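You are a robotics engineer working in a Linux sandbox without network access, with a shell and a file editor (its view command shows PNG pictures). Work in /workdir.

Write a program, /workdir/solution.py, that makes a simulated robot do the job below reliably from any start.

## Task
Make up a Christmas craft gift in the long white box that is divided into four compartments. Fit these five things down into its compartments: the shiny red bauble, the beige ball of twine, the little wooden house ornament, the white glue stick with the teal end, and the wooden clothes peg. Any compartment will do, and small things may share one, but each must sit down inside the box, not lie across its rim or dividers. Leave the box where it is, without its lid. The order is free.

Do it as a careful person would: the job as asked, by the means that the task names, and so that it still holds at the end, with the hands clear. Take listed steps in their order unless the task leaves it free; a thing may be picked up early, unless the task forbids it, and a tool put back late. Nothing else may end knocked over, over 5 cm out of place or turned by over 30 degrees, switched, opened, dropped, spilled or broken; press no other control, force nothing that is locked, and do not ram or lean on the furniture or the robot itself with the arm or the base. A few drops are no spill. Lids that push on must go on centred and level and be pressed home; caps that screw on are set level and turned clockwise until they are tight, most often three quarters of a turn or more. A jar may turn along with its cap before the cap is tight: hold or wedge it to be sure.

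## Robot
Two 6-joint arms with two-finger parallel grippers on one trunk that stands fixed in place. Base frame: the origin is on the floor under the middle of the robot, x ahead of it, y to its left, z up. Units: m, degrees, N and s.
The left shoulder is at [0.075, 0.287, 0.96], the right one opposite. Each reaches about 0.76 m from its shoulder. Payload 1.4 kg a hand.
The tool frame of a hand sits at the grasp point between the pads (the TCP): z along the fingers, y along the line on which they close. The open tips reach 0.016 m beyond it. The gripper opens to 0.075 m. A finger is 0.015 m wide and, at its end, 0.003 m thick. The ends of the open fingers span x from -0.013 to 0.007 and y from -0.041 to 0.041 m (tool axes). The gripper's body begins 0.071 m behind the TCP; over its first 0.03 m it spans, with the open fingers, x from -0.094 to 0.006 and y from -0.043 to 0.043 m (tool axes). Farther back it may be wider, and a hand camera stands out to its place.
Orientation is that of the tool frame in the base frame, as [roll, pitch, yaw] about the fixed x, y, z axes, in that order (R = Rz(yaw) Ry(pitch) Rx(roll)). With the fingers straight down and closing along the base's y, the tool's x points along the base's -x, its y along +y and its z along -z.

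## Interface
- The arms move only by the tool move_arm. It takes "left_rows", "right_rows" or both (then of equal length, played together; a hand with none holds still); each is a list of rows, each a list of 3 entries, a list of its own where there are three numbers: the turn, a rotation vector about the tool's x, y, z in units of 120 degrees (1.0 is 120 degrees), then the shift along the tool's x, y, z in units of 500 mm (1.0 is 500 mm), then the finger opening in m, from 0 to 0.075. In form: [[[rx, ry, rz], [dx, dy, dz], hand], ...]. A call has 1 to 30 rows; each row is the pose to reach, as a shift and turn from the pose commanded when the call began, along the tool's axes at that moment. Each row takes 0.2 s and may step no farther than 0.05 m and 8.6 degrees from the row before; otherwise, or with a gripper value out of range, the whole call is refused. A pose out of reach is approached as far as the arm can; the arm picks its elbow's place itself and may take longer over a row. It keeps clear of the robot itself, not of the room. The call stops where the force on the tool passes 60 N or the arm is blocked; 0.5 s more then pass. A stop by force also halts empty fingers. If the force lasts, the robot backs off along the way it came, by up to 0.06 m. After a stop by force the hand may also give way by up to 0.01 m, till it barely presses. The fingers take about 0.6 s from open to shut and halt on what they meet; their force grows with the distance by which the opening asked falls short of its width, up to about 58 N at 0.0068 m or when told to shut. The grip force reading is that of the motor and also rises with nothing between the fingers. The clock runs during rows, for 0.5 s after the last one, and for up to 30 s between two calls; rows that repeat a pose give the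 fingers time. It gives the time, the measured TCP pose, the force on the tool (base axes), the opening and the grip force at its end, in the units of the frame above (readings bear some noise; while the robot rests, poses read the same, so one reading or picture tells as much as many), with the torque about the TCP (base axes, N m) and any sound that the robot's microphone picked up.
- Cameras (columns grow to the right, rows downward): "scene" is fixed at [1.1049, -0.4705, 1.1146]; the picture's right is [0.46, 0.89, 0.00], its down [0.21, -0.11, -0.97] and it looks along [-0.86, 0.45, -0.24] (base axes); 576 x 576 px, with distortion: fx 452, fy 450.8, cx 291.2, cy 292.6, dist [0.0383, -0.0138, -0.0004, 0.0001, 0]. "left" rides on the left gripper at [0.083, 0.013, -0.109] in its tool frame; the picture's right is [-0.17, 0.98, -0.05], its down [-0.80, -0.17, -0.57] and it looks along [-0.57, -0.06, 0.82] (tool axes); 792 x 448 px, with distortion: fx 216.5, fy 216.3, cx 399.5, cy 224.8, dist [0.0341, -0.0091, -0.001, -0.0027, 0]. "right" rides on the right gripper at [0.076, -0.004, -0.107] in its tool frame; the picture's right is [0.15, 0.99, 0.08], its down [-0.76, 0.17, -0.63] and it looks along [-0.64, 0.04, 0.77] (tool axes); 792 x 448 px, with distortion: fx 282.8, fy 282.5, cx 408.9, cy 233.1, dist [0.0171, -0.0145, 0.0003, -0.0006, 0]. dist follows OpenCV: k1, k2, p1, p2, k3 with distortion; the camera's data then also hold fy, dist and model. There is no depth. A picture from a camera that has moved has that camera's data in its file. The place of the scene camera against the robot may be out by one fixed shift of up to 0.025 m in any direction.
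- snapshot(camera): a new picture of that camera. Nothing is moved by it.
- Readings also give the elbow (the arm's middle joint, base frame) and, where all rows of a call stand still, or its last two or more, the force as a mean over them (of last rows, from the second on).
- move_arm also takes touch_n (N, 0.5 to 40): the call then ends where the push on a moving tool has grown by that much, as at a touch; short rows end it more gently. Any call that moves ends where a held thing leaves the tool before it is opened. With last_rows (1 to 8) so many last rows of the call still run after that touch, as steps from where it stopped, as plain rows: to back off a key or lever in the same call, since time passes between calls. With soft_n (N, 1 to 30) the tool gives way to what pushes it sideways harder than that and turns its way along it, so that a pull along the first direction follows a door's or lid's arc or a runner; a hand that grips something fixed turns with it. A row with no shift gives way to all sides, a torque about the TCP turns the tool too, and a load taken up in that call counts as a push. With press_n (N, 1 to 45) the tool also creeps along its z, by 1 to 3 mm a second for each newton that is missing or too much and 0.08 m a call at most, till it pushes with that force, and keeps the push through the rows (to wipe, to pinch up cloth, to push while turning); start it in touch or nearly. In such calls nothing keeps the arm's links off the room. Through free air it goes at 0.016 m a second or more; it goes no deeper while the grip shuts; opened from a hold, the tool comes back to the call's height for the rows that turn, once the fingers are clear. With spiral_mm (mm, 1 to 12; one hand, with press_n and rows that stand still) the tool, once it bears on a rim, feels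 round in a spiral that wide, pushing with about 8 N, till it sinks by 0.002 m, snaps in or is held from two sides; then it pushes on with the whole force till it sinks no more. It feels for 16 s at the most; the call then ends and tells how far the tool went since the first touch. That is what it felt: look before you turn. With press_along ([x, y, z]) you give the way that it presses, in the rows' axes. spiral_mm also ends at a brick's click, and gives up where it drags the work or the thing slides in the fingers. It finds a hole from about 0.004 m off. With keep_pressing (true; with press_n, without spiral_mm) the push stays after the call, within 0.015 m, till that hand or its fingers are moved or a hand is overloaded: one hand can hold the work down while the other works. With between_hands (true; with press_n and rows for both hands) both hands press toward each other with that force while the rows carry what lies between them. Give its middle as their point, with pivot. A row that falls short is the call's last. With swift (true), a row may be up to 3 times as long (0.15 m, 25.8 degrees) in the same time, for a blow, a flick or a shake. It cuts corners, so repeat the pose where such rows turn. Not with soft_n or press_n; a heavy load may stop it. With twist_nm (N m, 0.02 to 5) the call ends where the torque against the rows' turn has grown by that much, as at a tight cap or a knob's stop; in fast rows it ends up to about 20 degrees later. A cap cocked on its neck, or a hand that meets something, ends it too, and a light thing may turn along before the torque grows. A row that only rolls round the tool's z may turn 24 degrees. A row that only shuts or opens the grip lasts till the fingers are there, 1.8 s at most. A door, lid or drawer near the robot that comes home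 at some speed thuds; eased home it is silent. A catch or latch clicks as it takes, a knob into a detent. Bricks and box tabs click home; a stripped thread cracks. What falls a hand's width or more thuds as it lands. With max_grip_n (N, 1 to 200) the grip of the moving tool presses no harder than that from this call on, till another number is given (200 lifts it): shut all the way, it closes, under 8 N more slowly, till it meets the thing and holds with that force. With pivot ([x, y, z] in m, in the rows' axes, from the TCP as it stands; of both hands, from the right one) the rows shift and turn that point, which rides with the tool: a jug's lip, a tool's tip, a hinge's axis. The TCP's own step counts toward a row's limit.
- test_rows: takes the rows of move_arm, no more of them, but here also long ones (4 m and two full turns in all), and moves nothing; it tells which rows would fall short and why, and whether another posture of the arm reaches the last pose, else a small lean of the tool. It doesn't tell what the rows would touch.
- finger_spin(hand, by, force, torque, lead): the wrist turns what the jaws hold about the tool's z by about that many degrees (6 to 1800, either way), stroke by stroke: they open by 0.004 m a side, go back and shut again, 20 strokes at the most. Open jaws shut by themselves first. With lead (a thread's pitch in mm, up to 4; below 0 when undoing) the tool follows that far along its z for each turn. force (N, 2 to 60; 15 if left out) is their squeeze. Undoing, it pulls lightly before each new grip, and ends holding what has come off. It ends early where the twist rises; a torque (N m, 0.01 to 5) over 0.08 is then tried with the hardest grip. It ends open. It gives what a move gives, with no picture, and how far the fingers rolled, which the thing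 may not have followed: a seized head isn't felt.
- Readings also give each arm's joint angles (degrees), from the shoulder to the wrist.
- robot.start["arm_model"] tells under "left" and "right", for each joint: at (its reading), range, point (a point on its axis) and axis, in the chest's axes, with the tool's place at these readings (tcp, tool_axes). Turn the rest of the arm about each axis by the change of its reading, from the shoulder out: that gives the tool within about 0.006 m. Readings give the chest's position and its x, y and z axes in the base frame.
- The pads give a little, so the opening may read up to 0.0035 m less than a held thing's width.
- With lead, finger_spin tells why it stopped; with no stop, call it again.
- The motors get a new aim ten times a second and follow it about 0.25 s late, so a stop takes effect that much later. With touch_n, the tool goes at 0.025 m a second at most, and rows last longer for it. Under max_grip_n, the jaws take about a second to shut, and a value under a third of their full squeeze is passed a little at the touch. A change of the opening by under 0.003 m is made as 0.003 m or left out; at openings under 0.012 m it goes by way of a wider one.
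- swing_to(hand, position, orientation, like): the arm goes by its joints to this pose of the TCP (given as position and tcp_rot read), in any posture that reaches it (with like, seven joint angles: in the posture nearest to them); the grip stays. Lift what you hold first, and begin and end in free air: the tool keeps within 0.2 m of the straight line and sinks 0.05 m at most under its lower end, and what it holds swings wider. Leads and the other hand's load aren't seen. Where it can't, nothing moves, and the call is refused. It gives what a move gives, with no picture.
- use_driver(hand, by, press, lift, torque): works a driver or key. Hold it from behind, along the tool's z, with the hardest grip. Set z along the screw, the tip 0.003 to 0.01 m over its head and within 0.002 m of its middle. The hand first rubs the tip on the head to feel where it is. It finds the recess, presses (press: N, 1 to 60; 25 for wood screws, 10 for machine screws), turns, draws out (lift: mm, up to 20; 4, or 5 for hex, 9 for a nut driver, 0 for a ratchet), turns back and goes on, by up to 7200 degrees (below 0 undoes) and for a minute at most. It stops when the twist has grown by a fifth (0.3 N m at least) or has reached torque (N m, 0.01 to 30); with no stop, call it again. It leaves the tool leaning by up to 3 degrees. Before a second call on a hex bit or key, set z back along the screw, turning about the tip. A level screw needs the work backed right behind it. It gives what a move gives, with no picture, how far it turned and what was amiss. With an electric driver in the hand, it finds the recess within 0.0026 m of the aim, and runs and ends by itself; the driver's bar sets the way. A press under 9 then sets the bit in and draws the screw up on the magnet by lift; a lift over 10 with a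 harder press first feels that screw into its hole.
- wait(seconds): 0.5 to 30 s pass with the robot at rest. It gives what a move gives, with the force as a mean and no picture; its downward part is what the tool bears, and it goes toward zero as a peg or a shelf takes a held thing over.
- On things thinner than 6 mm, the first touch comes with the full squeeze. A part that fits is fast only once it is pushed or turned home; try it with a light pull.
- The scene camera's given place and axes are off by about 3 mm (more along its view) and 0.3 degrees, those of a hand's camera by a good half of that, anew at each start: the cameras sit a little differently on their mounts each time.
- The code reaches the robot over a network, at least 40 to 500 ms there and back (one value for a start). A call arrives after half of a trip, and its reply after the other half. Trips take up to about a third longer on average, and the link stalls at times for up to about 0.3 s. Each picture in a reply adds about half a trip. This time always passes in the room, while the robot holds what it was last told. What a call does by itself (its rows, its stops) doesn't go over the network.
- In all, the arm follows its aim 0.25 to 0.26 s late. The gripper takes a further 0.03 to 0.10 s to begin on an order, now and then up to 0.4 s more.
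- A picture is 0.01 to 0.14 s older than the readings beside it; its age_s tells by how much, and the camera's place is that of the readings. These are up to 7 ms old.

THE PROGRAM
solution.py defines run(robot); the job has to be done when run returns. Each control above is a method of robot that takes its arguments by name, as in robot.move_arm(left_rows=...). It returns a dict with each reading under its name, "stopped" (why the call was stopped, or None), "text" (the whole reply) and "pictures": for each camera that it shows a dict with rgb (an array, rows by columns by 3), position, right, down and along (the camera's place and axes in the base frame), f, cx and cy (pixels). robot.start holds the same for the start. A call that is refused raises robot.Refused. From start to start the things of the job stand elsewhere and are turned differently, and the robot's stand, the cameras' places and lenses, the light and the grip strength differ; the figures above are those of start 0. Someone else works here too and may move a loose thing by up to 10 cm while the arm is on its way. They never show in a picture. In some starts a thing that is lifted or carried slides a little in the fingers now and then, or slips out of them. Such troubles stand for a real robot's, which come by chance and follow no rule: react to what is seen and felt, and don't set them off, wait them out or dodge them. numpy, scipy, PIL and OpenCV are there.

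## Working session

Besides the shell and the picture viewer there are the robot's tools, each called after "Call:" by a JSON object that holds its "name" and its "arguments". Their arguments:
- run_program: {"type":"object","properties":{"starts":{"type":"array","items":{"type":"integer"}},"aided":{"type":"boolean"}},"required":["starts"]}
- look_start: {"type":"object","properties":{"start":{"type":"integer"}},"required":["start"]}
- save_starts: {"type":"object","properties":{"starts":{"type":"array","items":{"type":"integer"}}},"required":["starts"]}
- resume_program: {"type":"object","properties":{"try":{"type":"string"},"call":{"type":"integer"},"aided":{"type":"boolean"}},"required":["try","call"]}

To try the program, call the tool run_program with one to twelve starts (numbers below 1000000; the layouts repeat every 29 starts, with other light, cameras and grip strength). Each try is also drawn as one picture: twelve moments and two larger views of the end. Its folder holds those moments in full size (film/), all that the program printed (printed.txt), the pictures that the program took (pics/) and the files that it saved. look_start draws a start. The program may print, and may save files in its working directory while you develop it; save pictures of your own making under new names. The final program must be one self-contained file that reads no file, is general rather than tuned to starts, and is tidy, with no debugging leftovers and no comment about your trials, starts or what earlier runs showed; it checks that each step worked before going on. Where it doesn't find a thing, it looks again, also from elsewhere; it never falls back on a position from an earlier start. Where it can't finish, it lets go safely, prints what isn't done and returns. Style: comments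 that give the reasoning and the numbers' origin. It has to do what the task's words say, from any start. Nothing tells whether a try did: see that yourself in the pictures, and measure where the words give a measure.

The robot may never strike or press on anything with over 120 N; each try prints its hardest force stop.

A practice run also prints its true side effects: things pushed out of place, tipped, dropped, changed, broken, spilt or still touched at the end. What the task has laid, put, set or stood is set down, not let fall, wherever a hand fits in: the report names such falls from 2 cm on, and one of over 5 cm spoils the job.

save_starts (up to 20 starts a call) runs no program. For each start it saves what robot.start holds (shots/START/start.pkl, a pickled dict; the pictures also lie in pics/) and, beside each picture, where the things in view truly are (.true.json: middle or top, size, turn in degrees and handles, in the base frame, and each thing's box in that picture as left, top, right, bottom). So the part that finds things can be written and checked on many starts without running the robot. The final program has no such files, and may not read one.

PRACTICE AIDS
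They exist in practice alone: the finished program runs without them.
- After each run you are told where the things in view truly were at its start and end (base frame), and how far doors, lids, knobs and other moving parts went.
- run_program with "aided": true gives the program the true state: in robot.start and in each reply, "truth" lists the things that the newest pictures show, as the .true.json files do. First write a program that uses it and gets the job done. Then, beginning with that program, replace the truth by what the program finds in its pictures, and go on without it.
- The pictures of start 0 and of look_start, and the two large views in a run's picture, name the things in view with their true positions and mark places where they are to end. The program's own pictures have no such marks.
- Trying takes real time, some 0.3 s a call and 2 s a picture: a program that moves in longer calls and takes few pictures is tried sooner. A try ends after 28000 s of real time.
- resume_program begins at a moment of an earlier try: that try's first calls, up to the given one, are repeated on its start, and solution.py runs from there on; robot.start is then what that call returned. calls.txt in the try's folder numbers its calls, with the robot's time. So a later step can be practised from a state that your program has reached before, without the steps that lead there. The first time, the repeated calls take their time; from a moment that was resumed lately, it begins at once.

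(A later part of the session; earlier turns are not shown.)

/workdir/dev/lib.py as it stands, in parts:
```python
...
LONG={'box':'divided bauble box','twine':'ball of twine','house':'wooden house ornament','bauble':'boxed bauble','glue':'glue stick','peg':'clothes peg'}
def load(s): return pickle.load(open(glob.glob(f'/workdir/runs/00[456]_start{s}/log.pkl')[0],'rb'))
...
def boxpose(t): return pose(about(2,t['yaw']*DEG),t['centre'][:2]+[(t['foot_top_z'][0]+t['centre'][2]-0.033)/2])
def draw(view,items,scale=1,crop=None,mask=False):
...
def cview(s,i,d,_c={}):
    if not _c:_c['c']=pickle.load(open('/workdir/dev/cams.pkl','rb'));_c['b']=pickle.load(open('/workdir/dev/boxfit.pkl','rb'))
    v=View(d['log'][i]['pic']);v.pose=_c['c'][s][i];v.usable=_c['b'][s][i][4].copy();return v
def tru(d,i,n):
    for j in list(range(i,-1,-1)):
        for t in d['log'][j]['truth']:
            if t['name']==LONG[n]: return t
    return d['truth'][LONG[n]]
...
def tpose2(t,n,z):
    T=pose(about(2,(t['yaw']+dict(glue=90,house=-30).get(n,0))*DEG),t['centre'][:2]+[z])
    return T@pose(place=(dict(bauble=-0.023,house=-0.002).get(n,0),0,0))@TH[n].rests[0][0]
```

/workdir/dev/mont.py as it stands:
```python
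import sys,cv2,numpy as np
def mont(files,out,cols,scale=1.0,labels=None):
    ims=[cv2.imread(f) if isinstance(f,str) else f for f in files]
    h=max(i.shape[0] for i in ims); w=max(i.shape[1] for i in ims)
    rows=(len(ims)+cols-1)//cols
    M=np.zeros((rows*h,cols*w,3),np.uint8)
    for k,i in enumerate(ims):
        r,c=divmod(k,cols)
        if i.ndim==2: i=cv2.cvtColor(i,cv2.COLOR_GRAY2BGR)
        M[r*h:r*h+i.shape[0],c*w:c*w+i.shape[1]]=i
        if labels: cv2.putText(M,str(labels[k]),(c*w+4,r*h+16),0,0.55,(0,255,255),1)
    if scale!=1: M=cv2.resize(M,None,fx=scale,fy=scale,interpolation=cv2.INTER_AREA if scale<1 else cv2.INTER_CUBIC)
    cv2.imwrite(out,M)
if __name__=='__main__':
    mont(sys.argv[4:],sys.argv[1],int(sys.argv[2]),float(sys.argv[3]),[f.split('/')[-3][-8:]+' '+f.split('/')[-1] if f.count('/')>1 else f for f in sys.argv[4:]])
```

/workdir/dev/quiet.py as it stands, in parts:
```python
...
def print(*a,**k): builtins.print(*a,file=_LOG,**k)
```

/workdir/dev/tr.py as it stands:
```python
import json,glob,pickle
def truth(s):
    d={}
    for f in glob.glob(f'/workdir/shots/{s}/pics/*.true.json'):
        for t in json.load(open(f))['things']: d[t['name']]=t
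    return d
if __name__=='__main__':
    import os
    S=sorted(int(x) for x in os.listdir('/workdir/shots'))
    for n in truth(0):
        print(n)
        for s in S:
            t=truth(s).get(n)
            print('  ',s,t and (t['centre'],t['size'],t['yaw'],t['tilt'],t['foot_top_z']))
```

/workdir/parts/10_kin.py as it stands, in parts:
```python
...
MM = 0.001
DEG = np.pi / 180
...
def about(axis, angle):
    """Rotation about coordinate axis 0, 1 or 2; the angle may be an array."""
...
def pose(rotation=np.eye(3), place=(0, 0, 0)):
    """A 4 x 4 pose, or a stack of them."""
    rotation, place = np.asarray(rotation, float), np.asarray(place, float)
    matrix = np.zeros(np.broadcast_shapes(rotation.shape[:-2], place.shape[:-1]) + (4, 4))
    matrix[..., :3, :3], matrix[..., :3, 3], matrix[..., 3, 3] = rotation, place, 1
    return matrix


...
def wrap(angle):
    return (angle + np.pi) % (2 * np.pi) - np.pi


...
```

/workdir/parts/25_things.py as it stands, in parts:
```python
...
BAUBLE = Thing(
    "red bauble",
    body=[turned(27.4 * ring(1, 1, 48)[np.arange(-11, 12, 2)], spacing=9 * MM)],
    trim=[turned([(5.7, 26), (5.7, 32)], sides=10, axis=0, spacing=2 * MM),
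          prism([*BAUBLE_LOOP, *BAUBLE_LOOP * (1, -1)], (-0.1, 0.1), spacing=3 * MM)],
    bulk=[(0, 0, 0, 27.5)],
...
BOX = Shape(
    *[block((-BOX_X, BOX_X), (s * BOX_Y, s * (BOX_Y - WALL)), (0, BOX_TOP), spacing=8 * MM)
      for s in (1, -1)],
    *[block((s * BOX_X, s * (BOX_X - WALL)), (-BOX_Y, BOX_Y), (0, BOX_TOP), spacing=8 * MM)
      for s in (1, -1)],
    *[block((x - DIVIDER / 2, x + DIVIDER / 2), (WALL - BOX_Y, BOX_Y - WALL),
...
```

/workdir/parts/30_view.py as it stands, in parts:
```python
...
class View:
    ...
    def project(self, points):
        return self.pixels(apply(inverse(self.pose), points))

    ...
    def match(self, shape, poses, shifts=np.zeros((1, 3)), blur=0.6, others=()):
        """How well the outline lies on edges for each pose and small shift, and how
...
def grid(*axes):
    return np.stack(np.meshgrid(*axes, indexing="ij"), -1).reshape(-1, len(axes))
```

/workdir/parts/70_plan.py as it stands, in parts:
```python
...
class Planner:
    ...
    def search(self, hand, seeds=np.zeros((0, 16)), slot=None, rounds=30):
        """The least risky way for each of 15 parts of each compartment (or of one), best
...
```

```bash
cd /workdir && cat dev/lib.py dev/exp1.py dev/quiet.py dev/build.sh dev/t_plan.py dev/t_plan2.py
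```

```text
import os; os.environ["OMP_NUM_THREADS"]=os.environ["OPENBLAS_NUM_THREADS"]="1"
import sys,glob,pickle,time,os
sys.path.insert(0,'/workdir/dev')
for _f in sorted(glob.glob('/workdir/parts/*.py')): exec(compile(open(_f).read(),_f,'exec'))
from mont import mont
np.set_printoptions(precision=2,suppress=True,linewidth=200)
cv2.setNumThreads(1)
LONG={'box':'divided bauble box','twine':'ball of twine','house':'wooden house ornament','bauble':'boxed bauble','glue':'glue stick','peg':'clothes peg'}
def load(s): return pickle.load(open(glob.glob(f'/workdir/runs/00[456]_start{s}/log.pkl')[0],'rb'))
def readp(r,h): return pose(Rotation.from_euler('xyz',r[h+'_tcp_rot'],degrees=True).as_matrix(),r[h+'_position'])
def boxpose(t): return pose(about(2,t['yaw']*DEG),t['centre'][:2]+[(t['foot_top_z'][0]+t['centre'][2]-0.033)/2])
def draw(view,items,scale=1,crop=None,mask=False):
    im=view.rgb[...,::-1].copy()
    if mask: im[view.usable==0]//=2
    o=np.zeros(2)
    if crop is not None:
        c,r=crop; o=np.round(np.array(c)-r); im=cv2.warpAffine(im,np.float32([[1,0,-o[0]],[0,1,-o[1]]]),(2*r,2*r))
    im=cv2.resize(im,None,fx=scale,fy=scale,interpolation=cv2.INTER_CUBIC)
    for sh,T,col in items:
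        _,P,px,st=view.outline(sh,T[None])
        for p,s,z in zip(px,st,P[:,2]):
            if z<0.02: continue
            a=((p-s*.25-o+.5)*scale-.5)*16; b=((p+s*.25-o+.5)*scale-.5)*16
            if abs(a).max()<1e6: cv2.line(im,tuple(int(x) for x in a),tuple(int(x) for x in b),col,1,cv2.LINE_AA,4)
    return im
def cview(s,i,d,_c={}):
    if not _c:_c['c']=pickle.load(open('/workdir/dev/cams.pkl','rb'));_c['b']=pickle.load(open('/workdir/dev/boxfit.pkl','rb'))
    v=View(d['log'][i]['pic']);v.pose=_c['c'][s][i];v.usable=_c['b'][s][i][4].copy();return v
def tru(d,i,n):
    for j in list(range(i,-1,-1)):
        for t in d['log'][j]['truth']:
            if t['name']==LONG[n]: return t
    return d['truth'][LONG[n]]
TH=dict(bauble=BAUBLE,twine=TWINE,glue=GLUE,house=HOUSE,peg=PEG)
def tpose2(t,n,z):
    T=pose(about(2,(t['yaw']+dict(glue=90,house=-30).get(n,0))*DEG),t['centre'][:2]+[z])
    return T@pose(place=(dict(bauble=-0.023,house=-0.002).get(n,0),0,0))@TH[n].rests[0][0]
np.set_printoptions(precision=1,suppress=True,linewidth=200)
def run(robot):
    cal=Calibration(robot.start);A={h:Arm(robot,h,cal) for h in SIDE};tr={t['name']:t for t in robot.start['truth']}
    def go(a,p,t=0,y=0): a.follow([a.posture(pointing(a.hand,np.array(p),t,y))])
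    for h,a in A.items(): go(a,(0.26,0.45*SIDE[h],1.02))
    def place(n):
        tr.update({t['name']:t for t in robot.snapshot(camera='scene')['truth']});print(tr[n])
        b=tr['divided bauble box'];B=pose(about(2,b['yaw']*DEG),b['centre'][:2]+[b['foot_top_z'][0]])
        if B[:3,0]@cal.box()[:3,0]<0: B=B@pose(about(2,np.pi))
        return cal.box()@inverse(B)@pose(about(2,tr[n]['yaw']*DEG),tr[n]['centre'])
    def line(a,T,step):
        S=a.tool();n=int(np.ceil(norm((T-S)[:3,3])/step))
        for k in range(1,n+1):
            G=pose(T[:3,:3],S[:3,3]+(T-S)[:3,3]*k/n);a.follow([a.posture(G)])
            print(f' tipz {(a.tool()@[0,0,.016,1])[2]/MM-cal.box()[2,3]/MM:.1f} err',(a.tool()-G)[:3,3]/MM,'lead',(forward(a.hand,a.aim)-forward(a.hand,a.joints))[:3,3]/MM,(a.aim-a.joints)/DEG,a.reply[a.hand+'_ft_force'])
    for h,a in A.items():
        sg=SIDE[h];V=[]
        for p,t,y in (((0.33,0.25,1.02),0,-10),((0.46,0.24,1.0),5,-15),((0.39,0.07,1.0),0,0)):
            go(a,(p[0],p[1]*sg,p[2]),t,y*sg);v=a.look();cal.sight_fingers(v);v.pose=cal.eye(h);v.blank(gripper_shape(v.gap),pose());V.append(v)
        print(cal.find_box(V[::-1]));z=cal.box()[2,3];a.grip(0)
        if h=='left':
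            W=place('wooden house ornament');p=np.r_[W[:2,3],z+0.078+.016]
            T=pointing(h,p+[0,.04,0],15,0);a.follow([a.posture(shifted(T,UP*.06)),a.posture(T)]);a.settle(T);a.look()
            line(a,shifted(T,[0,-.04,0]),.01);a.look();place('wooden house ornament');line(a,T,.02);go(a,p+[0,0,.1],15)
        else:
            W=place('boxed bauble');p=np.r_[(W@[.032,0,0,1])[:2],z+0.015+.016]
            T=pointing(h,p+[.045,0,0],15,0);a.follow([a.posture(shifted(T,UP*.09))]);a.settle(shifted(T,UP*.09));line(a,T,.012);a.look()
            line(a,shifted(T,[-.045,0,0]),.01);a.look();place('boxed bauble');line(a,T,.02);print('table')
            line(a,shifted(T,[0,0,-.027]),.004);go(a,p+[0,0,.15],15)
        go(a,(0.26,0.45*sg,1.02))
import builtins
_LOG=open('log.txt','w',buffering=1)
def print(*a,**k): builtins.print(*a,file=_LOG,**k)
#!/bin/bash
# dev/build.sh [extra files]: solution.py = parts + extras
cd /workdir; cat parts/*.py "$@" > solution.py; python -m py_compile solution.py && wc -l solution.py
from lib import *
from tr import truth
def setup(s):
    t=truth(s);cal=Calibration(pickle.load(open(f'shots/{s}/start.pkl','rb')));B=boxpose(t[LONG['box']]);cal.state[-4:]=*B[:3,3],t[LONG['box']]['yaw']*DEG
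    W={TH[n]:tpose2(t[LONG[n]],n,B[2,3]) for n in TH if LONG[n] in t};W[BAUBLE]=W[BAUBLE]@pose(about(1,-10*DEG));return cal,W
def work(s):
    cal,W=setup(s);t0=time.time();O=[];o='';T=[th for th in THINGS if th in W]
    for th in T:
        P=Planner(cal,th,W[th],[balls_at(W[x],x.balls) for x in W if x is not th],[])
        ws=[P.search(h) for h in SIDE if norm((W[th][:3,3]-arm_base(h))[:2])<.7]
        w=Way(*map(np.concatenate,zip(*ws)));O.append(w)
    t1=time.time();tot,ch=arrange(O)
    for th,w,c in zip(T,O,ch):
        o+=f' | {th.name.split()[-1][:3]} '+' '.join(f'{min(99,w.risk[w.slot==k].min()):4.1f}' for k in range(4))+f" {'LR'[int(c.side<0)]}{c.slot:.0f} {c.risk:4.1f}"
    print(f'{s:2d} {tot:5.1f}{o} {t1-t0:.0f}+{time.time()-t1:.0f}s',flush=True)
if __name__=='__main__':
    from multiprocessing import Pool
    Pool(2).map(work,[int(x) for x in sys.argv[1:]] or range(29),1)
from t_plan import *
def desc(cal,th,W,c):
    h='left' if c.side>0 else 'right';G=c.grasp;sp=c.spot;P=cal.box()@sp@inverse(G)
    a=lambda T:f'tilt{np.arccos(-T[2,2])/DEG:3.0f} cant{np.arcsin(T[2,1])/DEG:4.0f} lean{np.arctan2(-T[2,0],-T[2,2])/DEG:4.0f} room{within_reach(cal.joints(h,T))/DEG:3.0f}'
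    n=len(th.balls)
    return f'{th.name[-6:]:6} {h[0]}{c.slot:.0f} r{c.risk:.1f} pick {a(c.pick)} bite{16-G[2,3]/MM:3.0f} n{G[1,:3].round(1)} sk{(30*c.genes[6:8]**3).round()} | place {a(P)} z{(sp[2,3]-th.rests[0][0][2,3])/MM:3.0f} y{sp[1,3]/MM:4.0f} ax{sp[:3,0].round(1)} room {box_room(c.lying,c.slot)/MM:.0f} {box_room(c.coming[n:],c.slot)/MM:.0f}'
if __name__=='__main__':
  for s in map(int,sys.argv[1:]):
    cal,W=setup(s);O=[];print(s,cal.state[-4:],W[HOUSE][:3,3],W[HOUSE][:3,1])
    for th in THINGS:
        P=Planner(cal,th,W[th],[balls_at(W[x],x.balls) for x in W if x is not th],[])
        O.append(Way(*map(np.concatenate,zip(*[P.search(h) for h in SIDE if norm((W[th][:3,3]-arm_base(h))[:2])<.7]))))
    for th,c in zip(THINGS,arrange(O)[1]): print(desc(cal,th,W[th],c))
    ims=[]
    for th,c in zip(THINGS,arrange(O)[1]):
      for a,b in((0,1),(0,2),(1,2)):
        im=np.full((300,520,3),255,np.uint8);f=lambda p:(int(260+p[a]*1300),int((150 if b==1 else 280)-p[b]*1300))
        for part in BOX.parts: cv2.rectangle(im,f(part.corners.min(0)),f(part.corners.max(0)),(0,0,0))
        for k,p in enumerate(c.coming): cv2.circle(im,f(p),int(p[3]*1300),(0,0,255) if k<len(th.balls) else (200,0,0))
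        ims.append(im)
    mont(ims[3:],'dev/m1.png',3)
```

```bash
cd /workdir && sed -i 's/Planner(cal,th,W\[th\],\[balls_at(W\[x\],x.balls) for x in W if x is not th\],\[\])/Planner(cal,th,W[th],[balls_at(inverse(cal.box())@W[x],x.balls) for x in W if x is not th])/' dev/t_plan.py dev/t_plan2.py && time python dev/t_plan.py
```

```text
 1   4.5 | peg  3.8  1.7  1.4  1.6 R1  1.7 | sti  5.5  1.5  0.8  0.8 R2  0.8 | bau  1.1  1.0  1.1  1.0 L3  1.0 | twi  0.2  0.2  0.2  0.2 L0  0.2 | hou  0.4  0.4  0.3  0.4 L1  0.6 12+1s
 0   3.6 | peg  0.8  0.5  0.4  0.5 R3  0.5 | sti  2.9  0.8  0.6  0.9 R2  0.6 | bau  1.4  1.2  1.1  1.0 R1  1.2 | twi  0.2  0.2  0.2  0.2 L0  0.2 | hou  0.2  0.2  0.2  0.2 L3  0.4 14+0s
 3   4.2 | peg  2.3  0.4  0.4  0.5 L3  0.5 | sti 18.5  2.5  1.3  1.3 R2  1.3 | bau  2.3  1.2  1.1  1.0 L1  1.2 | twi  0.4  0.2  0.2  0.2 L0  0.4 | hou  0.2  0.2  0.2  0.2 L3  0.3 12+1s
 2   5.3 | peg  6.3  1.0  0.7  0.8 R3  0.9 | sti  8.0  1.1  0.7  1.0 R3  1.1 | bau  3.0  2.1  1.2  1.3 R2  1.2 | twi  0.8  0.5  0.3  0.2 L1  0.5 | hou  1.3  0.9  0.5  0.4 L0  1.3 14+1s
 4   8.1 | peg  0.6  0.6  0.6  0.9 R1  0.6 | sti  0.8  0.6  0.6  4.6 R2  0.6 | bau  1.1  1.1  1.1  1.2 R0  1.1 | twi  0.2  0.2  0.2  0.2 L3  0.2 | hou  3.0  2.9  2.9  3.3 R1  3.5 16+1s
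 5   5.5 | peg  0.5  0.4  0.4  0.8 R1  0.5 | sti  0.8  0.6  0.6  1.2 R0  0.8 | bau  1.1  1.2  1.3  1.4 R1  2.3 | twi  0.2  0.2  0.2  0.3 R3  0.3 | hou  0.2  0.2  0.3  0.5 L2  0.3 16+1s
 7  16.3 | peg 54.1  2.5  0.8  0.6 R3  0.9 | sti 62.1  6.2  1.4  1.0 R3  1.5 | bau 17.9  3.5  1.6  1.5 R2  1.6 | twi 99.0  7.4  0.6  0.2 L1  7.4 | hou 99.0  2.0  1.1  1.0 L1  2.1 12+0s
 6  12.9 | peg  0.6  1.3  3.6 10.0 R1  1.4 | sti  1.6  4.0  9.2 30.0 R0  1.6 | bau  1.1  1.6  5.5 13.6 R1  2.5 | twi  0.6  0.6  4.2  7.6 R2  4.2 | hou  0.8  0.7  1.2  2.2 L3  2.2 14+1s
 8   4.0 | peg  2.4  0.5  0.5  0.5 L1  0.5 | sti  4.4  1.5  0.9  0.8 R3  0.8 | bau  3.3  1.8  1.0  1.0 L2  1.0 | twi  0.7  0.2  0.2  0.2 L0  0.7 | hou  0.4  0.2  0.2  0.3 L1  0.6 14+0s
 9   3.6 | peg  0.6  0.5  0.6  0.7 R2  0.6 | sti  0.8  0.7  0.7  1.1 R0  0.8 | bau  1.4  1.3  1.4  1.7 R1  1.3 | twi  1.2  0.5  0.2  0.2 L3  0.2 | hou  0.7  0.4  0.2  0.2 L2  0.3 14+1s
10   5.0 | peg  0.6  0.6  0.5  0.7 R0  0.6 | sti  1.1  0.8  0.9  1.2 R3  1.2 | bau  1.4  1.5  1.7  2.3 R1  1.5 | twi  0.9  0.4  0.2  0.3 L2  0.2 | hou  0.7  0.2  0.2  0.2 L0  0.9 14+1s
11  10.3 | peg  1.2  0.9  0.9  0.8 R1  1.0 | sti  1.9  1.3  1.2  1.4 R2  1.2 | bau  1.8  1.5  1.5  1.6 R0  1.8 | twi  1.3  0.9  0.5  0.2 L3  0.2 | hou 14.7  3.0  0.3  0.2 L1  5.5 14+1s
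12   4.6 | peg  0.6  0.5  0.6  2.8 R0  0.6 | sti  0.8  0.5  0.9  2.1 R1  0.5 | bau  1.4  1.2  1.2  1.3 R3  1.3 | twi  0.4  0.4  0.4  0.6 R2  0.4 | hou  1.0  0.9  1.7  3.7 L0  1.1 14+1s
13   8.0 | peg 19.7  5.1  0.8  0.6 R3  0.8 | sti 19.7  4.4  1.0  0.8 R3  1.2 | bau 14.2  2.8  1.7  1.3 R2  1.7 | twi 11.9  1.1  0.8  0.4 R1  1.1 | hou  3.5  2.5  0.6  0.3 R1  2.5 16+1s
14   8.2 | peg  3.5  0.5  0.4  0.5 R1  0.5 | sti  3.3  0.9  0.7  0.8 R3  0.8 | bau  4.1  1.7  1.1  1.2 R0  4.1 | twi  6.7  0.6  0.3  0.2 L2  0.3 | hou  3.2  0.5  0.2  0.2 L1  1.5 12+1s
15   6.2 | peg  0.5  0.5  1.3 14.6 R1  0.6 | sti  0.8  0.9  6.8 19.9 R1  1.5 | bau  1.5  1.3  1.4  8.4 R2  1.4 | twi  0.3  0.6  3.2  5.6 L0  0.3 | hou  0.9  0.8  1.0  2.0 L3  2.0 12+1s
16   4.8 | peg  0.5  0.5  0.7  0.7 R1  0.5 | sti  0.7  0.7  0.7  1.5 R2  0.7 | bau  1.3  1.2  1.2  1.2 L3  1.2 | twi  0.2  0.2  0.2  0.2 L0  0.2 | hou  1.0  1.0  1.0  1.1 L1  1.1 14+1s
17   6.9 | peg  1.2  0.9  0.8  0.8 L3  0.8 | sti  2.3  1.3  1.0  1.1 R1  1.3 | bau  1.8  1.4  1.5  1.6 R0  1.8 | twi  1.3  0.9  0.5  0.2 L2  0.5 | hou 99.0  3.0  0.3  0.2 L3  0.6 14+1s
18   6.3 | peg  0.6  0.6  1.1  1.8 R0  0.6 | sti  0.8  0.7  2.4 18.3 R1  0.7 | bau  1.4  1.5  1.9  5.7 R0  2.4 | twi  1.3  1.0  1.0  3.4 R2  1.0 | hou  0.8  0.7  0.7  0.8 L3  0.8 14+0s
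19   8.6 | peg  0.5  0.5  0.9  3.7 R1  0.5 | sti  0.8  0.6  1.5 12.1 R0  0.8 | bau  1.7  1.4  1.5  5.0 R2  1.5 | twi  0.2  0.2  0.3  3.3 R3  3.3 | hou  0.2  0.4  1.8 15.1 L1  0.6 14+1s
20   5.5 | peg  1.9  1.1  0.7  0.6 R2  0.7 | sti  2.3  1.3  1.0  1.0 R3  1.0 | bau  2.1  1.4  1.1  1.1 R0  2.1 | twi  1.6  0.7  0.2  0.2 L1  0.7 | hou  2.7  0.3  0.2  0.2 L2  0.3 13+0s
21   7.6 | peg  5.0  1.2  0.6  0.5 R2  0.6 | sti 99.0  6.1  1.0  0.9 R2  3.0 | bau  5.5  3.0  1.4  1.4 R3  1.4 | twi  3.7  0.7  0.4  0.2 L1  0.7 | hou  1.7  0.9  0.2  0.3 L0  1.7 13+1s
22   4.5 | peg  0.5  0.5  0.5  1.7 R0  0.5 | sti  0.8  0.7  0.7  1.9 R2  0.7 | bau  1.3  1.3  1.4  2.3 R1  1.3 | twi  0.2  0.3  0.5  0.5 R3  0.5 | hou  0.3  0.3  1.2  1.5 L0  0.8 13+1s
23   7.1 | peg  0.5  0.6  1.2  2.7 R1  0.6 | sti  0.9  1.3  4.0 15.7 R0  0.9 | bau  1.0  1.6  2.2 10.9 L1  3.0 | twi  0.4  0.5  0.8  5.0 R2  0.8 | hou  0.8  0.7  0.8  1.0 L3  1.0 13+1s
24   5.8 | peg  0.6  0.6  1.6  3.5 L0  0.7 | sti  1.8  6.3 19.1 99.0 R0  1.8 | bau  1.1  1.1  2.5  5.0 L1  1.1 | twi  0.2  0.2  0.5  1.5 L2  0.5 | hou  0.2  0.2  0.4  1.1 L3  1.1 11+0s
25   9.0 | peg 20.4  2.5  0.6  0.5 L2  0.8 | sti 17.6  5.7  1.4  1.3 R2  1.8 | bau 12.4  2.8  1.5  1.3 L3  1.3 | twi 17.2  0.6  0.2  0.2 L1  0.6 | hou  4.1  0.4  0.2  0.2 R0  4.1 13+1s
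26   5.5 | peg  0.6  0.7  1.1  1.9 R0  0.6 | sti  0.9  0.9  3.5 24.8 R1  0.9 | bau  1.1  1.3  1.8  2.6 R0  2.8 | twi  0.2  0.2  0.3  0.7 L2  0.3 | hou  0.2  0.2  0.2  0.6 L3  0.6 11+1s
27   5.6 | peg  0.8  0.7  0.7  0.8 R2  0.7 | sti  1.0  0.8  0.8  1.7 R1  0.8 | bau  1.1  1.4  1.3  1.5 R3  1.5 | twi  0.2  0.2  0.6  0.7 L0  0.2 | hou  0.2  0.2  0.6  1.8 L2  1.9 13+1s
28   5.8 | peg  1.1  1.0  0.8  0.7 R3  0.8 | sti  3.7  1.4  1.1  1.1 R3  1.8 | bau  1.6  1.7  1.9  1.8 L0  1.6 | twi  0.2  0.2  0.3  0.7 L1  0.2 | hou  1.0  0.9  0.9  1.0 L2  0.9 11+1s
real	3m26.206s
user	6m41.098s
sys	0m1.741s
```

View /workdir/start0/pics/000_scene.png

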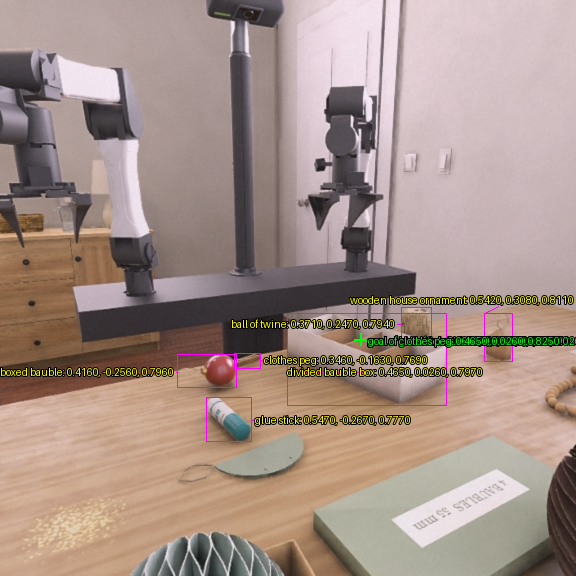

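```bash
cd /workdir && (python dev/t_plan2.py 6 11 4 & python dev/t_plan2.py 0 25 7; wait)
```

```text
0 [ 0.47  0.03  0.76 -2.9 ] [0.54 0.31 0.79] [-0.1  -0.99  0.  ]
es peg r3 r0.5 pick tilt  2 cant  -0 lean   2 room 26 bite  2 n[0. 1. 0.] sk[-0.  0.] | place tilt  7 cant  -6 lean   4 room 47 z  4 y  -0 ax[-0. -1.  0.] room 18 3
 stick r2 r0.6 pick tilt 13 cant  -0 lean  13 room 46 bite  7 n[-0.  1.  0.] sk[0. 0.] | place tilt  5 cant  -2 lean   5 room 30 z  7 y   2 ax[-0.  -1.  -0.1] room 11 2
bauble r1 r1.2 pick tilt 23 cant -22 lean  -2 room 56 bite  7 n[-0.7 -0.6 -0.3] sk[-0.  0.] | place tilt 19 cant   0 lean  19 room 19 z  8 y -10 ax[ 0.3  0.9 -0.4] room 3 2
 twine l0 r0.2 pick tilt 22 cant  -0 lean  22 room 40 bite 14 n[-0.9  0.4  0. ] sk[-0.  0.] | place tilt 22 cant  -4 lean  22 room 18 z  3 y   6 ax[-0.4  0.9  0.1] room 6 6
 house l3 r0.4 pick tilt 11 cant   0 lean  11 room 21 bite 12 n[-1.  0.  0.] sk[ 1. -0.] | place tilt 10 cant  -8 lean   5 room 48 z  5 y  19 ax[-0.   1.   0.1] room 9 5
25 [0.6  0.06 0.75 2.79] [0.48 0.26 0.78] [-0.05 -1.    0.  ]
es peg l2 r0.6 pick tilt  8 cant   0 lean   8 room 19 bite  1 n[0. 1. 0.] sk[ 0. -0.] | place tilt 17 cant  12 lean  12 room 18 z  5 y -15 ax[-0.1  1.   0.1] room 9 3
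 stick r2 r2.1 pick tilt 31 cant   3 lean  31 room 46 bite 11 n[0.  1.  0.1] sk[0. 0.] | place tilt 39 cant -10 lean  38 room 12 z 12 y  10 ax[ 0.4 -0.9  0.1] room 4 -1
bauble l3 r1.2 pick tilt 45 cant -10 lean  44 room 32 bite 11 n[-0.7  0.7 -0.1] sk[-0.  0.] | place tilt  9 cant   3 lean   9 room 36 z  7 y  -8 ax[-0.4  0.8 -0.4] room 2 3
 twine l1 r0.9 pick tilt 33 cant   0 lean  33 room 20 bite 16 n[-0.2 -1.   0. ] sk[ 2. -0.] | place tilt 33 cant  -0 lean  33 room 10 z  6 y   7 ax[ 1.   0.2 -0. ] room 5 1
 house r0 r4.1 pick tilt 56 cant   1 lean  56 room 10 bite -5 n[ 0. -1.  0.] sk[-29.  -1.] | place tilt 55 cant  -4 lean  54 room  9 z 12 y  17 ax[0.4 0.9 0. ] room 8 1
7 [ 0.62 -0.03  0.76  3.09] [0.63 0.23 0.79] [0.39 0.92 0.  ]
es peg r3 r0.7 pick tilt  9 cant  -0 lean   9 room 49 bite  3 n[ 0. -1.  0.] sk[0. 0.] | place tilt 17 cant  -7 lean  15 room 15 z  7 y -15 ax[-0.1  1.  -0.1] room 9 4
 stick r3 r1.4 pick tilt 17 cant   3 lean  16 room 15 bite 11 n[0.  1.  0.1] sk[-0. -0.] | place tilt 30 cant   1 lean  30 room 17 z 11 y  10 ax[ 0.3 -0.9  0.2] room 4 -0
bauble r2 r2.2 pick tilt 33 cant -33 lean   4 room 19 bite  5 n[-0.9  0.  -0.4] sk[-0.  0.] | place tilt 36 cant   2 lean  36 room 30 z  6 y -13 ax[-0.3  0.9 -0.3] room 3 3
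 twine l1 r8.6 pick tilt 46 cant   0 lean  46 room 31 bite  6 n[0.6 0.8 0. ] sk[ 1. -0.] | place tilt 48 cant  15 lean  47 room  8 z 28 y -15 ax[-0.9 -0.3  0.2] room 4 -3
 house l2 r3.3 pick tilt 31 cant  -0 lean  31 room 35 bite 11 n[-0.  1.  0.] sk[0. 0.] | place tilt 38 cant  -6 lean  38 room 13 z  5 y  31 ax[-1.   0.1  0.1] room 3 3
6 [ 0.64 -0.04  0.76  0.65] [0.5  0.28 0.78] [ 0.94 -0.34  0.  ]
es peg r0 r0.6 pick tilt  8 cant   0 lean   8 room 57 bite  1 n[-0.  1.  0.] sk[-0. -0.] | place tilt 10 cant   7 lean   7 room 12 z  4 y   5 ax[-0. -1. -0.] room 18 3
 stick r0 r1.9 pick tilt 28 cant  -2 lean  28 room 53 bite  0 n[ 0.   1.  -0.1] sk[ 1. -1.] | place tilt 23 cant   3 lean  22 room 11 z 14 y  -5 ax[-0.2 -1.  -0.1] room 8 0
bauble r1 r1.9 pick tilt  9 cant  -7 lean  -6 room  6 bite  8 n[ 0.6 -0.8 -0.2] sk[-0.  0.] | place tilt 33 cant  -4 lean  33 room 11 z 10 y -25 ax[-0.4  0.8 -0.3] room 0 0
 twine r2 r2.9 pick tilt 42 cant   0 lean  42 room 27 bite  7 n[-1.   0.1  0. ] sk[-0. -0.] | place tilt 45 cant  -4 lean  45 room  7 z 17 y  -4 ax[-0.2 -1.   0.1] room 5 -1
 house l3 r1.8 pick tilt 55 cant   0 lean  55 room 28 bite -6 n[ 0. -1.  0.] sk[ 0. -0.] | place tilt 57 cant   1 lean  57 room  9 z  9 y   2 ax[-0.3  1.  -0. ] room 10 1
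11 [ 0.61 -0.04  0.75  2.15] [0.56 0.22 0.78] [-0.37  0.93  0.  ]
es peg r3 r1.1 pick tilt 24 cant   0 lean  24 room 58 bite -1 n[0. 1. 0.] sk[-0. -0.] | place tilt 27 cant   7 lean  26 room 22 z  9 y  15 ax[ 0.1 -1.   0. ] room 9 3
 stick r0 r1.6 pick tilt 23 cant   0 lean  23 room 59 bite  7 n[0. 1. 0.] sk[ 0. -0.] | place tilt 32 cant -15 lean  29 room 15 z 11 y   3 ax[ 0.2 -1.   0.1] room 6 -1
bauble r2 r1.6 pick tilt 48 cant -10 lean  48 room 32 bite 11 n[-0.7 -0.7 -0.1] sk[-3.  0.] | place tilt 40 cant  17 lean  37 room 23 z  7 y -22 ax[ 0.4  0.9 -0. ] room 1 1
 twine r1 r1.0 pick tilt 32 cant  -0 lean  32 room 28 bite  9 n[1. 0. 0.] sk[0. 0.] | place tilt 37 cant  15 lean  35 room 11 z  9 y -18 ax[ 0.3 -0.9  0.3] room 5 1
 house l3 r0.4 pick tilt 19 cant   0 lean  19 room 39 bite 11 n[1. 0. 0.] sk[-0. -0.] | place tilt 22 cant   5 lean  22 room 20 z  4 y -18 ax[ 0.1 -1.   0.1] room 11 3
4 [0.46 0.   0.76 0.7 ] [0.68 0.02 0.78] [-0.12  0.99  0.  ]
es peg r0 r0.6 pick tilt 10 cant   0 lean  10 room 57 bite  0 n[ 0. -1.  0.] sk[ 0. -0.] | place tilt  6 cant   1 lean   6 room 25 z  5 y -13 ax[-0.  -1.   0.1] room 11 4
 stick r2 r0.7 pick tilt  7 cant   3 lean   7 room 18 bite  9 n[-0.   1.   0.1] sk[-0.  0.] | place tilt  9 cant  -7 lean   5 room 23 z  6 y  -3 ax[ 0.  1. -0.] room 9 1
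bauble r1 r1.2 pick tilt  7 cant  -6 lean   2 room 54 bite  8 n[-0.7 -0.7  0. ] sk[-0.  0.] | place tilt 20 cant   0 lean  20 room 56 z  8 y  11 ax[-0.3 -0.9 -0.1] room 3 1
 twine l3 r0.3 pick tilt 20 cant  -0 lean  20 room 58 bite 12 n[0.9 0.4 0. ] sk[0. 0.] | place tilt 20 cant  -2 lean  20 room 23 z  2 y  -2 ax[ 0.4  0.9 -0. ] room 4 8
 house r0 r5.2 pick tilt 50 cant   0 lean  50 room 12 bite -7 n[-0.  1.  0.] sk[-21.  -0.] | place tilt 43 cant   1 lean  43 room 19 z 17 y  31 ax[ 0.1 -1.  -0.1] room 7 -0
```

```bash
cd /workdir && cat dev/t_find.py dev/collect.py | head -90; ls runs; python - <<'E'
import sys; sys.path.insert(0,'dev')
from lib import *
d=load(0)
print([(i,l['h'],l['tag']) for i,l in enumerate(d['log'])])
print(d['log'][3]['move'].keys()); print(d['log'][3]['move']['text'][:1500])
E
```

```text
from lib import *
def work(s):
    d=load(s);I=[i for i,l in enumerate(d['log']) if l['tag']=='survey'];V=[cview(s,i,d) for i in I];B=boxpose(d['truth'][LONG['box']])
    others=[(BOX,B)];o=f'{s:2d}'
    for n,th in [(n,TH[n]) for n in (sys.argv[1:] or TH)]:
        t0=time.time();F=search(V,th,(0.27,-0.47),(0.8,0.5),B[2,3],th.rests[0],others)
        T=tpose2(tru(d,I[0],n),n,B[2,3]);W=F[0][1]
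        nx=max([f[0] for f in F if norm(f[1][:3,3]-W[:3,3])>0.04]+[0])
        o+=f' | {n} {F[0][0]:.2f}/{nx:.2f} e{norm((W-T)[:2,3])/MM:4.1f}'+(f' a{turn_vector(W[:3,:3]@T[:3,:3].T)[2]/DEG:4.0f}' if len(th.rests[0])>1 else '')+f' {time.time()-t0:.0f}s'
        others.append((th.body,W))
    print(o,flush=True)
if __name__=='__main__':
    from multiprocessing import Pool
    Pool(2).map(work,range(14),1)
import pickle
np.set_printoptions(precision=2,suppress=True,linewidth=200)
def read(r,h): return pose(Rotation.from_euler('xyz',r[h+'_tcp_rot'],degrees=True).as_matrix(),r[h+'_position'])
class Arm:
    def __init__(s,robot,h):
        s.robot=robot;s.h=h;s.r=robot.start;s.q=backward(h,read(s.r,h));s.gap=0.075;s.log=[]
    def go(s,q,gap=None,hold=0,n=1,**kw):
        if gap is not None: s.gap=gap
        while True:
            T=forward(s.h,np.linspace(s.q,q,n+1)); d=untwist(inverse(T[:-1])@T[1:])
            if norm(d[:,:3]).max()<0.04 and norm(d[:,3:]).max()<8*DEG: break
            n+=1
        d=untwist(inverse(T[0])@T[1:]); rows=[[list(x[3:]/DEG/120),list(x[:3]/0.5),s.gap] for x in d]; rows+=rows[-1:]*hold
        before=backward(s.h,read(s.r,s.h))
        s.r=s.robot.move_arm(**{s.h+'_rows':rows},**kw)
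        now=backward(s.h,read(s.r,s.h))
        print(s.h,'t',s.r['t'],'dcmd',(q-s.q)/DEG,'moved',(now-before)/DEG,'lag',(q-now)/DEG,'F',s.r[s.h+'_ft_force'],s.r['stopped'],[(k,v) for k,v in s.r.items() if 'hand' in k])
        s.q=q; s.log.append((q,s.r))
        return s.r
def tool(h,p,tilt,yaw):
    b=arm_base(h); a=np.arctan2(p[1]-b[1],p[0]-b[0])
    return pose(about(2,a)@about(1,np.pi-tilt*DEG)@about(2,a-yaw*DEG),p)
def reach(h,p,tilt,yaw):
    for t in range(tilt,70,2):
        q=backward(h,tool(h,p,t,yaw))
        if joint_room(q)>2*DEG and q[2]>26*DEG: return q
def run(robot):
    tr={t['name']:t for t in robot.start['truth']}
    arms={h:Arm(robot,h) for h in SIDE}; log=[]
    rng=np.random.default_rng(int(robot.start['pictures']['scene']['f']*10))
    for h,a in arms.items(): a.go(reach(h,(0.26,0.45*SIDE[h],1.02),0,0))
    def shot(h,tag):
        s=robot.snapshot(camera=h); tr.update({t['name']:t for t in s['truth']})
        p=s['pictures'][h]; log.append(dict(h=h,tag=tag,cmd=arms[h].q,move={k:v for k,v in arms[h].r.items() if k not in('truth','text')},pic=p,truth=s['truth']))
    for h,a in arms.items():
        sg=SIDE[h]
        for p,t,y in (((0.33,0.25,1.02),0,-10),((0.46,0.24,1.0),5,-15),((0.39,0.07,1.0),0,0)):
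            a.go(reach(h,(p[0],p[1]*sg,p[2]),t,y*sg),hold=1); shot(h,'survey')
        box=tr['divided bauble box']; z0=box['foot_top_z'][0]
        for name in (['ball of twine','wooden house ornament'] if sg>0 else ['boxed bauble','glue stick','clothes peg']):
            c=np.array(tr[name]['centre']); b=arm_base(h); az=np.arctan2(c[1]-b[1],c[0]-b[0])/DEG; y=az+rng.uniform(-80,80)
            hi=reach(h,(c[0]-0.02,c[1],z0+0.17),10,y); lo=reach(h,(c[0],c[1],z0+(0.125 if 'house' in name else 0.10)),15,y)
            if hi is None or lo is None: continue
            a.go(hi,hold=1); shot(h,name+' hi')
            if forward(h,lo)[2,2]<-0.72:
                a.go(lo,hold=1); shot(h,name+' lo'); a.go(hi)
        ax=about(2,box['yaw']*DEG)[:,0]
        cs=sorted([np.array(box['centre'])+ax*k*0.0665 for k in(-1.5,-.5,.5,1.5)],key=lambda c:norm(c-arm_base(h)))
        for k,c in enumerate(cs[:2]):
            b=arm_base(h); az=np.arctan2(c[1]-b[1],c[0]-b[0])/DEG
            y=az+(box['yaw']+90*k-az+90)%180-90
            hi=reach(h,(c[0]-0.02,c[1],z0+0.17),10,y); lo=reach(h,(c[0],c[1],z0+0.11),20,y)
            if hi is None or lo is None: continue
            a.go(hi,gap=[0.06,0.025][k]); a.go(lo,hold=1); shot(h,'box')
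            if k==0:
                for i in range(3): a.go(a.q+lo-backward(h,read(a.r,h)))
                shot(h,'box')
            a.go(hi)
        a.go(reach(h,(0.33,0.25*sg,1.02),0,-10*sg),gap=0.075,hold=1); shot(h,'again')
        a.go(reach(h,(0.26,0.45*sg,1.02),0,0))
    sc=robot.snapshot(camera='scene')
    pickle.dump(dict(start=robot.start,log=log,scene=sc,truth=tr,moves={h:[(q,{k:v for k,v in r.items() if k not in('truth','text')}) for q,r in a.log] for h,a in arms.items()}),open('log.pkl','wb'))
003_start0
004_start0
004_start1
005_start10
005_start11
005_start12
005_start13
005_start2
005_start3
005_start4
005_start5
005_start6
005_start7
005_start8
005_start9
006_start3
[(0, 'left', 'survey'), (1, 'left', 'survey'), (2, 'left', 'survey'), (3, 'left', 'ball of twine hi'), (4, 'left', 'ball of twine lo'), (5, 'left', 'wooden house ornament hi'), (6, 'left', 'wooden house ornament lo'), (7, 'left', 'box'), (8, 'left', 'box'), (9, 'left', 'box'), (10, 'left', 'again'), (11, 'right', 'survey'), (12, 'right', 'survey'), (13, 'right', 'survey'), (14, 'right', 'boxed bauble hi'), (15, 'right', 'boxed bauble lo'), (16, 'right', 'glue stick hi'), (17, 'right', 'glue stick lo'), (18, 'right', 'clothes peg hi'), (19, 'right', 'clothes peg lo'), (20, 'right', 'box'), (21, 'right', 'box'), (22, 'right', 'box'), (23, 'right', 'again')]
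dict_keys(['stopped', 't', 'left_position', 'left_tcp_rot', 'left_ft_force', 'left_wrist_torque', 'left_finger_gap', 'left_grip_force', 'left_joint angles', 'left_elbow', 'right_position', 'right_tcp_rot', 'right_ft_force', 'right_wrist_torque', 'right_finger_gap', 'right_grip_force', 'right_joint angles', 'right_elbow', "left joints allow a turn about the tool's z of", 'chest position', 'chest axes', 'pictures'])Traceback (most recent call last):
  File "<stdin>", line 5, in <module>
KeyError: 'text'
```

```bash
cd /workdir && cat > dev/t_loop.py <<'E'
from lib import *
def loop_turn(views, where, others):
    turns = grid(np.arange(0, 360, 5) * DEG, np.arange(-20, 21, 10) * DEG, np.arange(0,180,30)*DEG)
    poses = pose(about(2, turns[:, 0]) @ about(1, turns[:, 1])@ about(0, turns[:, 2]), where[:3, 3])
    shifts = grid(*[np.arange(-1, 2) * 1.5*MM] * 2, [0])
    score=sum(view.match(BAUBLE.trim, poses, shifts, 1.0, [*others, (BAUBLE.body, where)])[0].max(1) for view in views)/len(views)
    k=score.argmax()
    far=abs(wrap(turns[:,0]-turns[k,0]))>40*DEG
    return poses[k],score[k],score[far].max(),turns[k]/DEG
def work(s):
    d=load(s);B=boxpose(d['truth'][LONG['box']]);o=f'{s:2d}';ims=[]
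    for tags in (['survey'],['boxed bauble hi'],['boxed bauble hi','boxed bauble lo']):
        I=[i for i,l in enumerate(d['log']) if l['tag'] in tags and l['h']=='right'];V=[cview(s,i,d) for i in I]
        t=tru(d,I[0],'bauble');T=tpose2(t,'bauble',B[2,3]);t0=time.time()
        W=search(V,BAUBLE,T[:2,3]-.02,T[:2,3]+.02,B[2,3],BAUBLE.rests[0],[(BOX,B)])[0][1]
        W,a,b,tn=loop_turn(V,W,[(BOX,B)])
        o+=f' | {a:.2f}/{b:.2f} dyaw {wrap((tn[0]-t["yaw"])*DEG)/DEG:4.0f} p{tn[1]:3.0f} r{tn[2]:3.0f} {time.time()-t0:.1f}s'
    print(o,flush=True)
    return draw(V[0],[(BAUBLE.shape,W,(0,255,0))],2,(V[0].project(W[None,:3,3])[0],100))
if __name__=='__main__':
    from multiprocessing import Pool
    mont(Pool(2).map(work,range(14),1)[:8],'dev/m1.png',4)
E
python dev/t_loop.py
```

```text
 1 | 0.25/0.10 dyaw   -2 p-10 r  0 3.4s | 0.37/0.18 dyaw    3 p-10 r 30 0.8s | 0.36/0.14 dyaw    8 p  0 r 30 1.5s
 0 | 0.25/0.12 dyaw    4 p-10 r  0 3.4s | 0.38/0.10 dyaw    4 p-10 r  0 0.8s | 0.33/0.09 dyaw    4 p-10 r  0 1.6s
 2 | 0.28/0.14 dyaw    2 p-10 r  0 2.4s | 0.35/0.22 dyaw    2 p-10 r  0 0.7s | 0.33/0.16 dyaw   -3 p-10 r  0 1.8s
 3 | 0.23/0.10 dyaw    0 p-10 r  0 2.4s | 0.29/0.15 dyaw   -5 p-10 r  0 0.7s | 0.28/0.12 dyaw    0 p-10 r  0 1.8s
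 5 | 0.18/0.09 dyaw    2 p-10 r  0 2.7s | 0.33/0.19 dyaw    2 p-10 r  0 0.7s | 0.33/0.16 dyaw   -3 p-10 r  0 1.6s
 4 | 0.27/0.10 dyaw    0 p-10 r  0 2.8s | 0.32/0.20 dyaw   -5 p-20 r 30 0.7s | 0.32/0.16 dyaw    5 p  0 r 60 1.7s
 6 | 0.20/0.10 dyaw   -2 p-10 r 30 2.5s | 0.31/0.21 dyaw   -2 p-10 r  0 0.9s | 0.30/0.17 dyaw   -2 p-10 r 30 1.6s
 7 | 0.27/0.12 dyaw   -4 p-10 r  0 2.4s | 0.39/0.13 dyaw    1 p  0 r  0 0.9s | 0.37/0.11 dyaw    1 p  0 r  0 1.6s
 8 | 0.29/0.09 dyaw    0 p-10 r 30 2.5s | 0.34/0.12 dyaw    0 p-10 r 30 0.8s | 0.30/0.09 dyaw    0 p-10 r  0 1.6s
 9 | 0.31/0.13 dyaw   -1 p-10 r  0 2.6s | 0.40/0.18 dyaw   -1 p-10 r  0 0.7s | 0.39/0.14 dyaw   -1 p-10 r 30 1.6s
10 | 0.28/0.13 dyaw   -1 p-10 r 30 2.4s | 0.34/0.16 dyaw   -1 p-10 r 30 1.0s | 0.35/0.13 dyaw   -1 p-10 r  0 1.6s
11 | 0.23/0.08 dyaw   -3 p-10 r  0 2.4s | 0.31/0.12 dyaw    2 p-10 r  0 0.7s | 0.28/0.11 dyaw    2 p-10 r  0 1.9s
13 | 0.30/0.12 dyaw    2 p-10 r  0 2.9s | 0.38/0.15 dyaw    7 p 10 r  0 0.7s | 0.33/0.12 dyaw    7 p  0 r  0 1.4s
12 | 0.31/0.11 dyaw    0 p-10 r  0 3.0s | 0.41/0.18 dyaw    0 p-10 r  0 0.9s | 0.38/0.13 dyaw    5 p  0 r  0 1.6s
```

View /workdir/dev/m1.png

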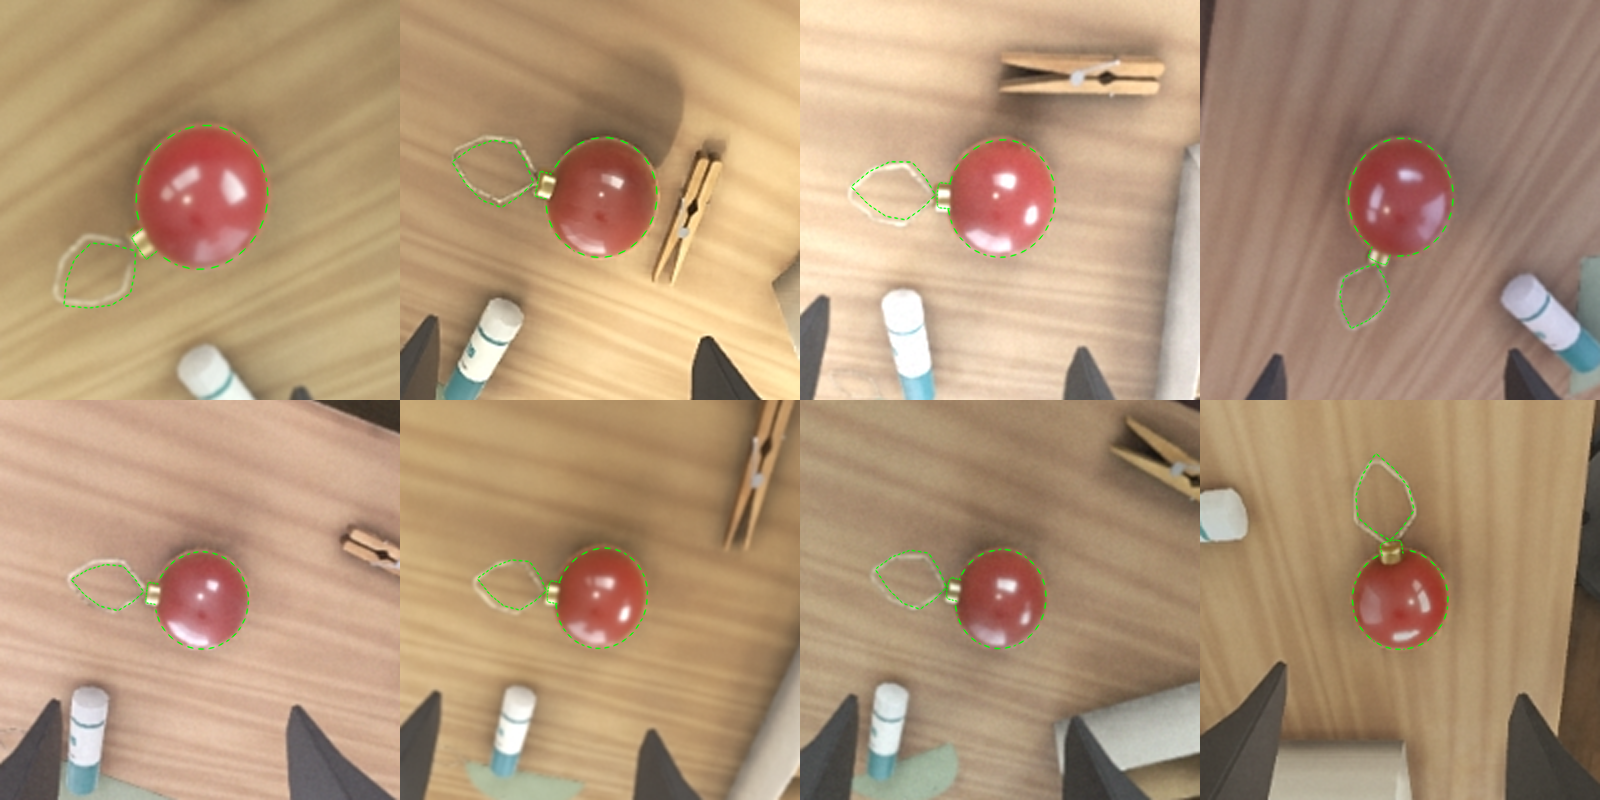

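```bash
cd /workdir && sed -i 's/shifts, 1.0, \[/shifts, 2.0, [/; s/np.arange(0,180,30)/np.arange(0,180,45)/' dev/t_loop.py && python dev/t_loop.py
```

```text
 1 | 0.18/0.08 dyaw   -2 p-10 r  0 2.4s | 0.30/0.14 dyaw    3 p  0 r 45 0.5s | 0.30/0.11 dyaw    3 p-10 r  0 1.1s
 0 | 0.20/0.07 dyaw   -1 p-10 r  0 2.5s | 0.31/0.10 dyaw   -1 p-10 r  0 0.5s | 0.28/0.10 dyaw   -1 p-10 r  0 1.2s
 2 | 0.22/0.08 dyaw    2 p-10 r  0 1.8s | 0.29/0.16 dyaw    7 p  0 r 45 0.5s | 0.27/0.14 dyaw    2 p-10 r  0 1.1s
 3 | 0.16/0.06 dyaw    0 p-10 r  0 1.8s | 0.22/0.11 dyaw    0 p-10 r  0 0.5s | 0.21/0.10 dyaw    0 p-10 r  0 1.1s
 5 | 0.14/0.05 dyaw    2 p-10 r  0 1.5s | 0.26/0.13 dyaw    7 p  0 r 45 0.5s | 0.27/0.11 dyaw    2 p-10 r  0 1.2s
 4 | 0.22/0.05 dyaw    0 p-10 r  0 1.8s | 0.25/0.11 dyaw    5 p  0 r 45 0.6s | 0.27/0.09 dyaw    0 p-10 r  0 1.3s
 6 | 0.14/0.06 dyaw   -2 p-10 r  0 2.0s | 0.25/0.10 dyaw    3 p  0 r 45 0.7s | 0.25/0.09 dyaw   -2 p-10 r  0 1.3s
 7 | 0.19/0.07 dyaw    1 p-10 r  0 1.9s | 0.33/0.10 dyaw    1 p  0 r  0 0.7s | 0.32/0.10 dyaw    1 p-10 r  0 1.2s
 8 | 0.24/0.07 dyaw    0 p-10 r  0 2.0s | 0.29/0.09 dyaw    0 p-10 r  0 0.5s | 0.28/0.07 dyaw    0 p-10 r  0 1.3s
 9 | 0.25/0.09 dyaw   -1 p-10 r  0 2.1s | 0.31/0.14 dyaw   -1 p-10 r 45 0.5s | 0.32/0.12 dyaw   -1 p-10 r 45 1.2s
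10 | 0.21/0.09 dyaw   -1 p-10 r  0 1.8s | 0.27/0.11 dyaw    4 p  0 r 45 0.6s | 0.29/0.11 dyaw   -1 p-10 r  0 1.1s
11 | 0.19/0.06 dyaw   -3 p-10 r  0 1.7s | 0.24/0.10 dyaw    2 p-10 r  0 0.5s | 0.21/0.11 dyaw    2 p-10 r  0 1.2s
12 | 0.24/0.07 dyaw    0 p-10 r  0 1.7s | 0.36/0.14 dyaw    0 p-10 r  0 0.6s | 0.34/0.11 dyaw    0 p-10 r  0 1.1s
13 | 0.22/0.09 dyaw    2 p-10 r  0 1.7s | 0.32/0.09 dyaw    2 p  0 r  0 0.5s | 0.30/0.09 dyaw    2 p-10 r  0 1.2s
```

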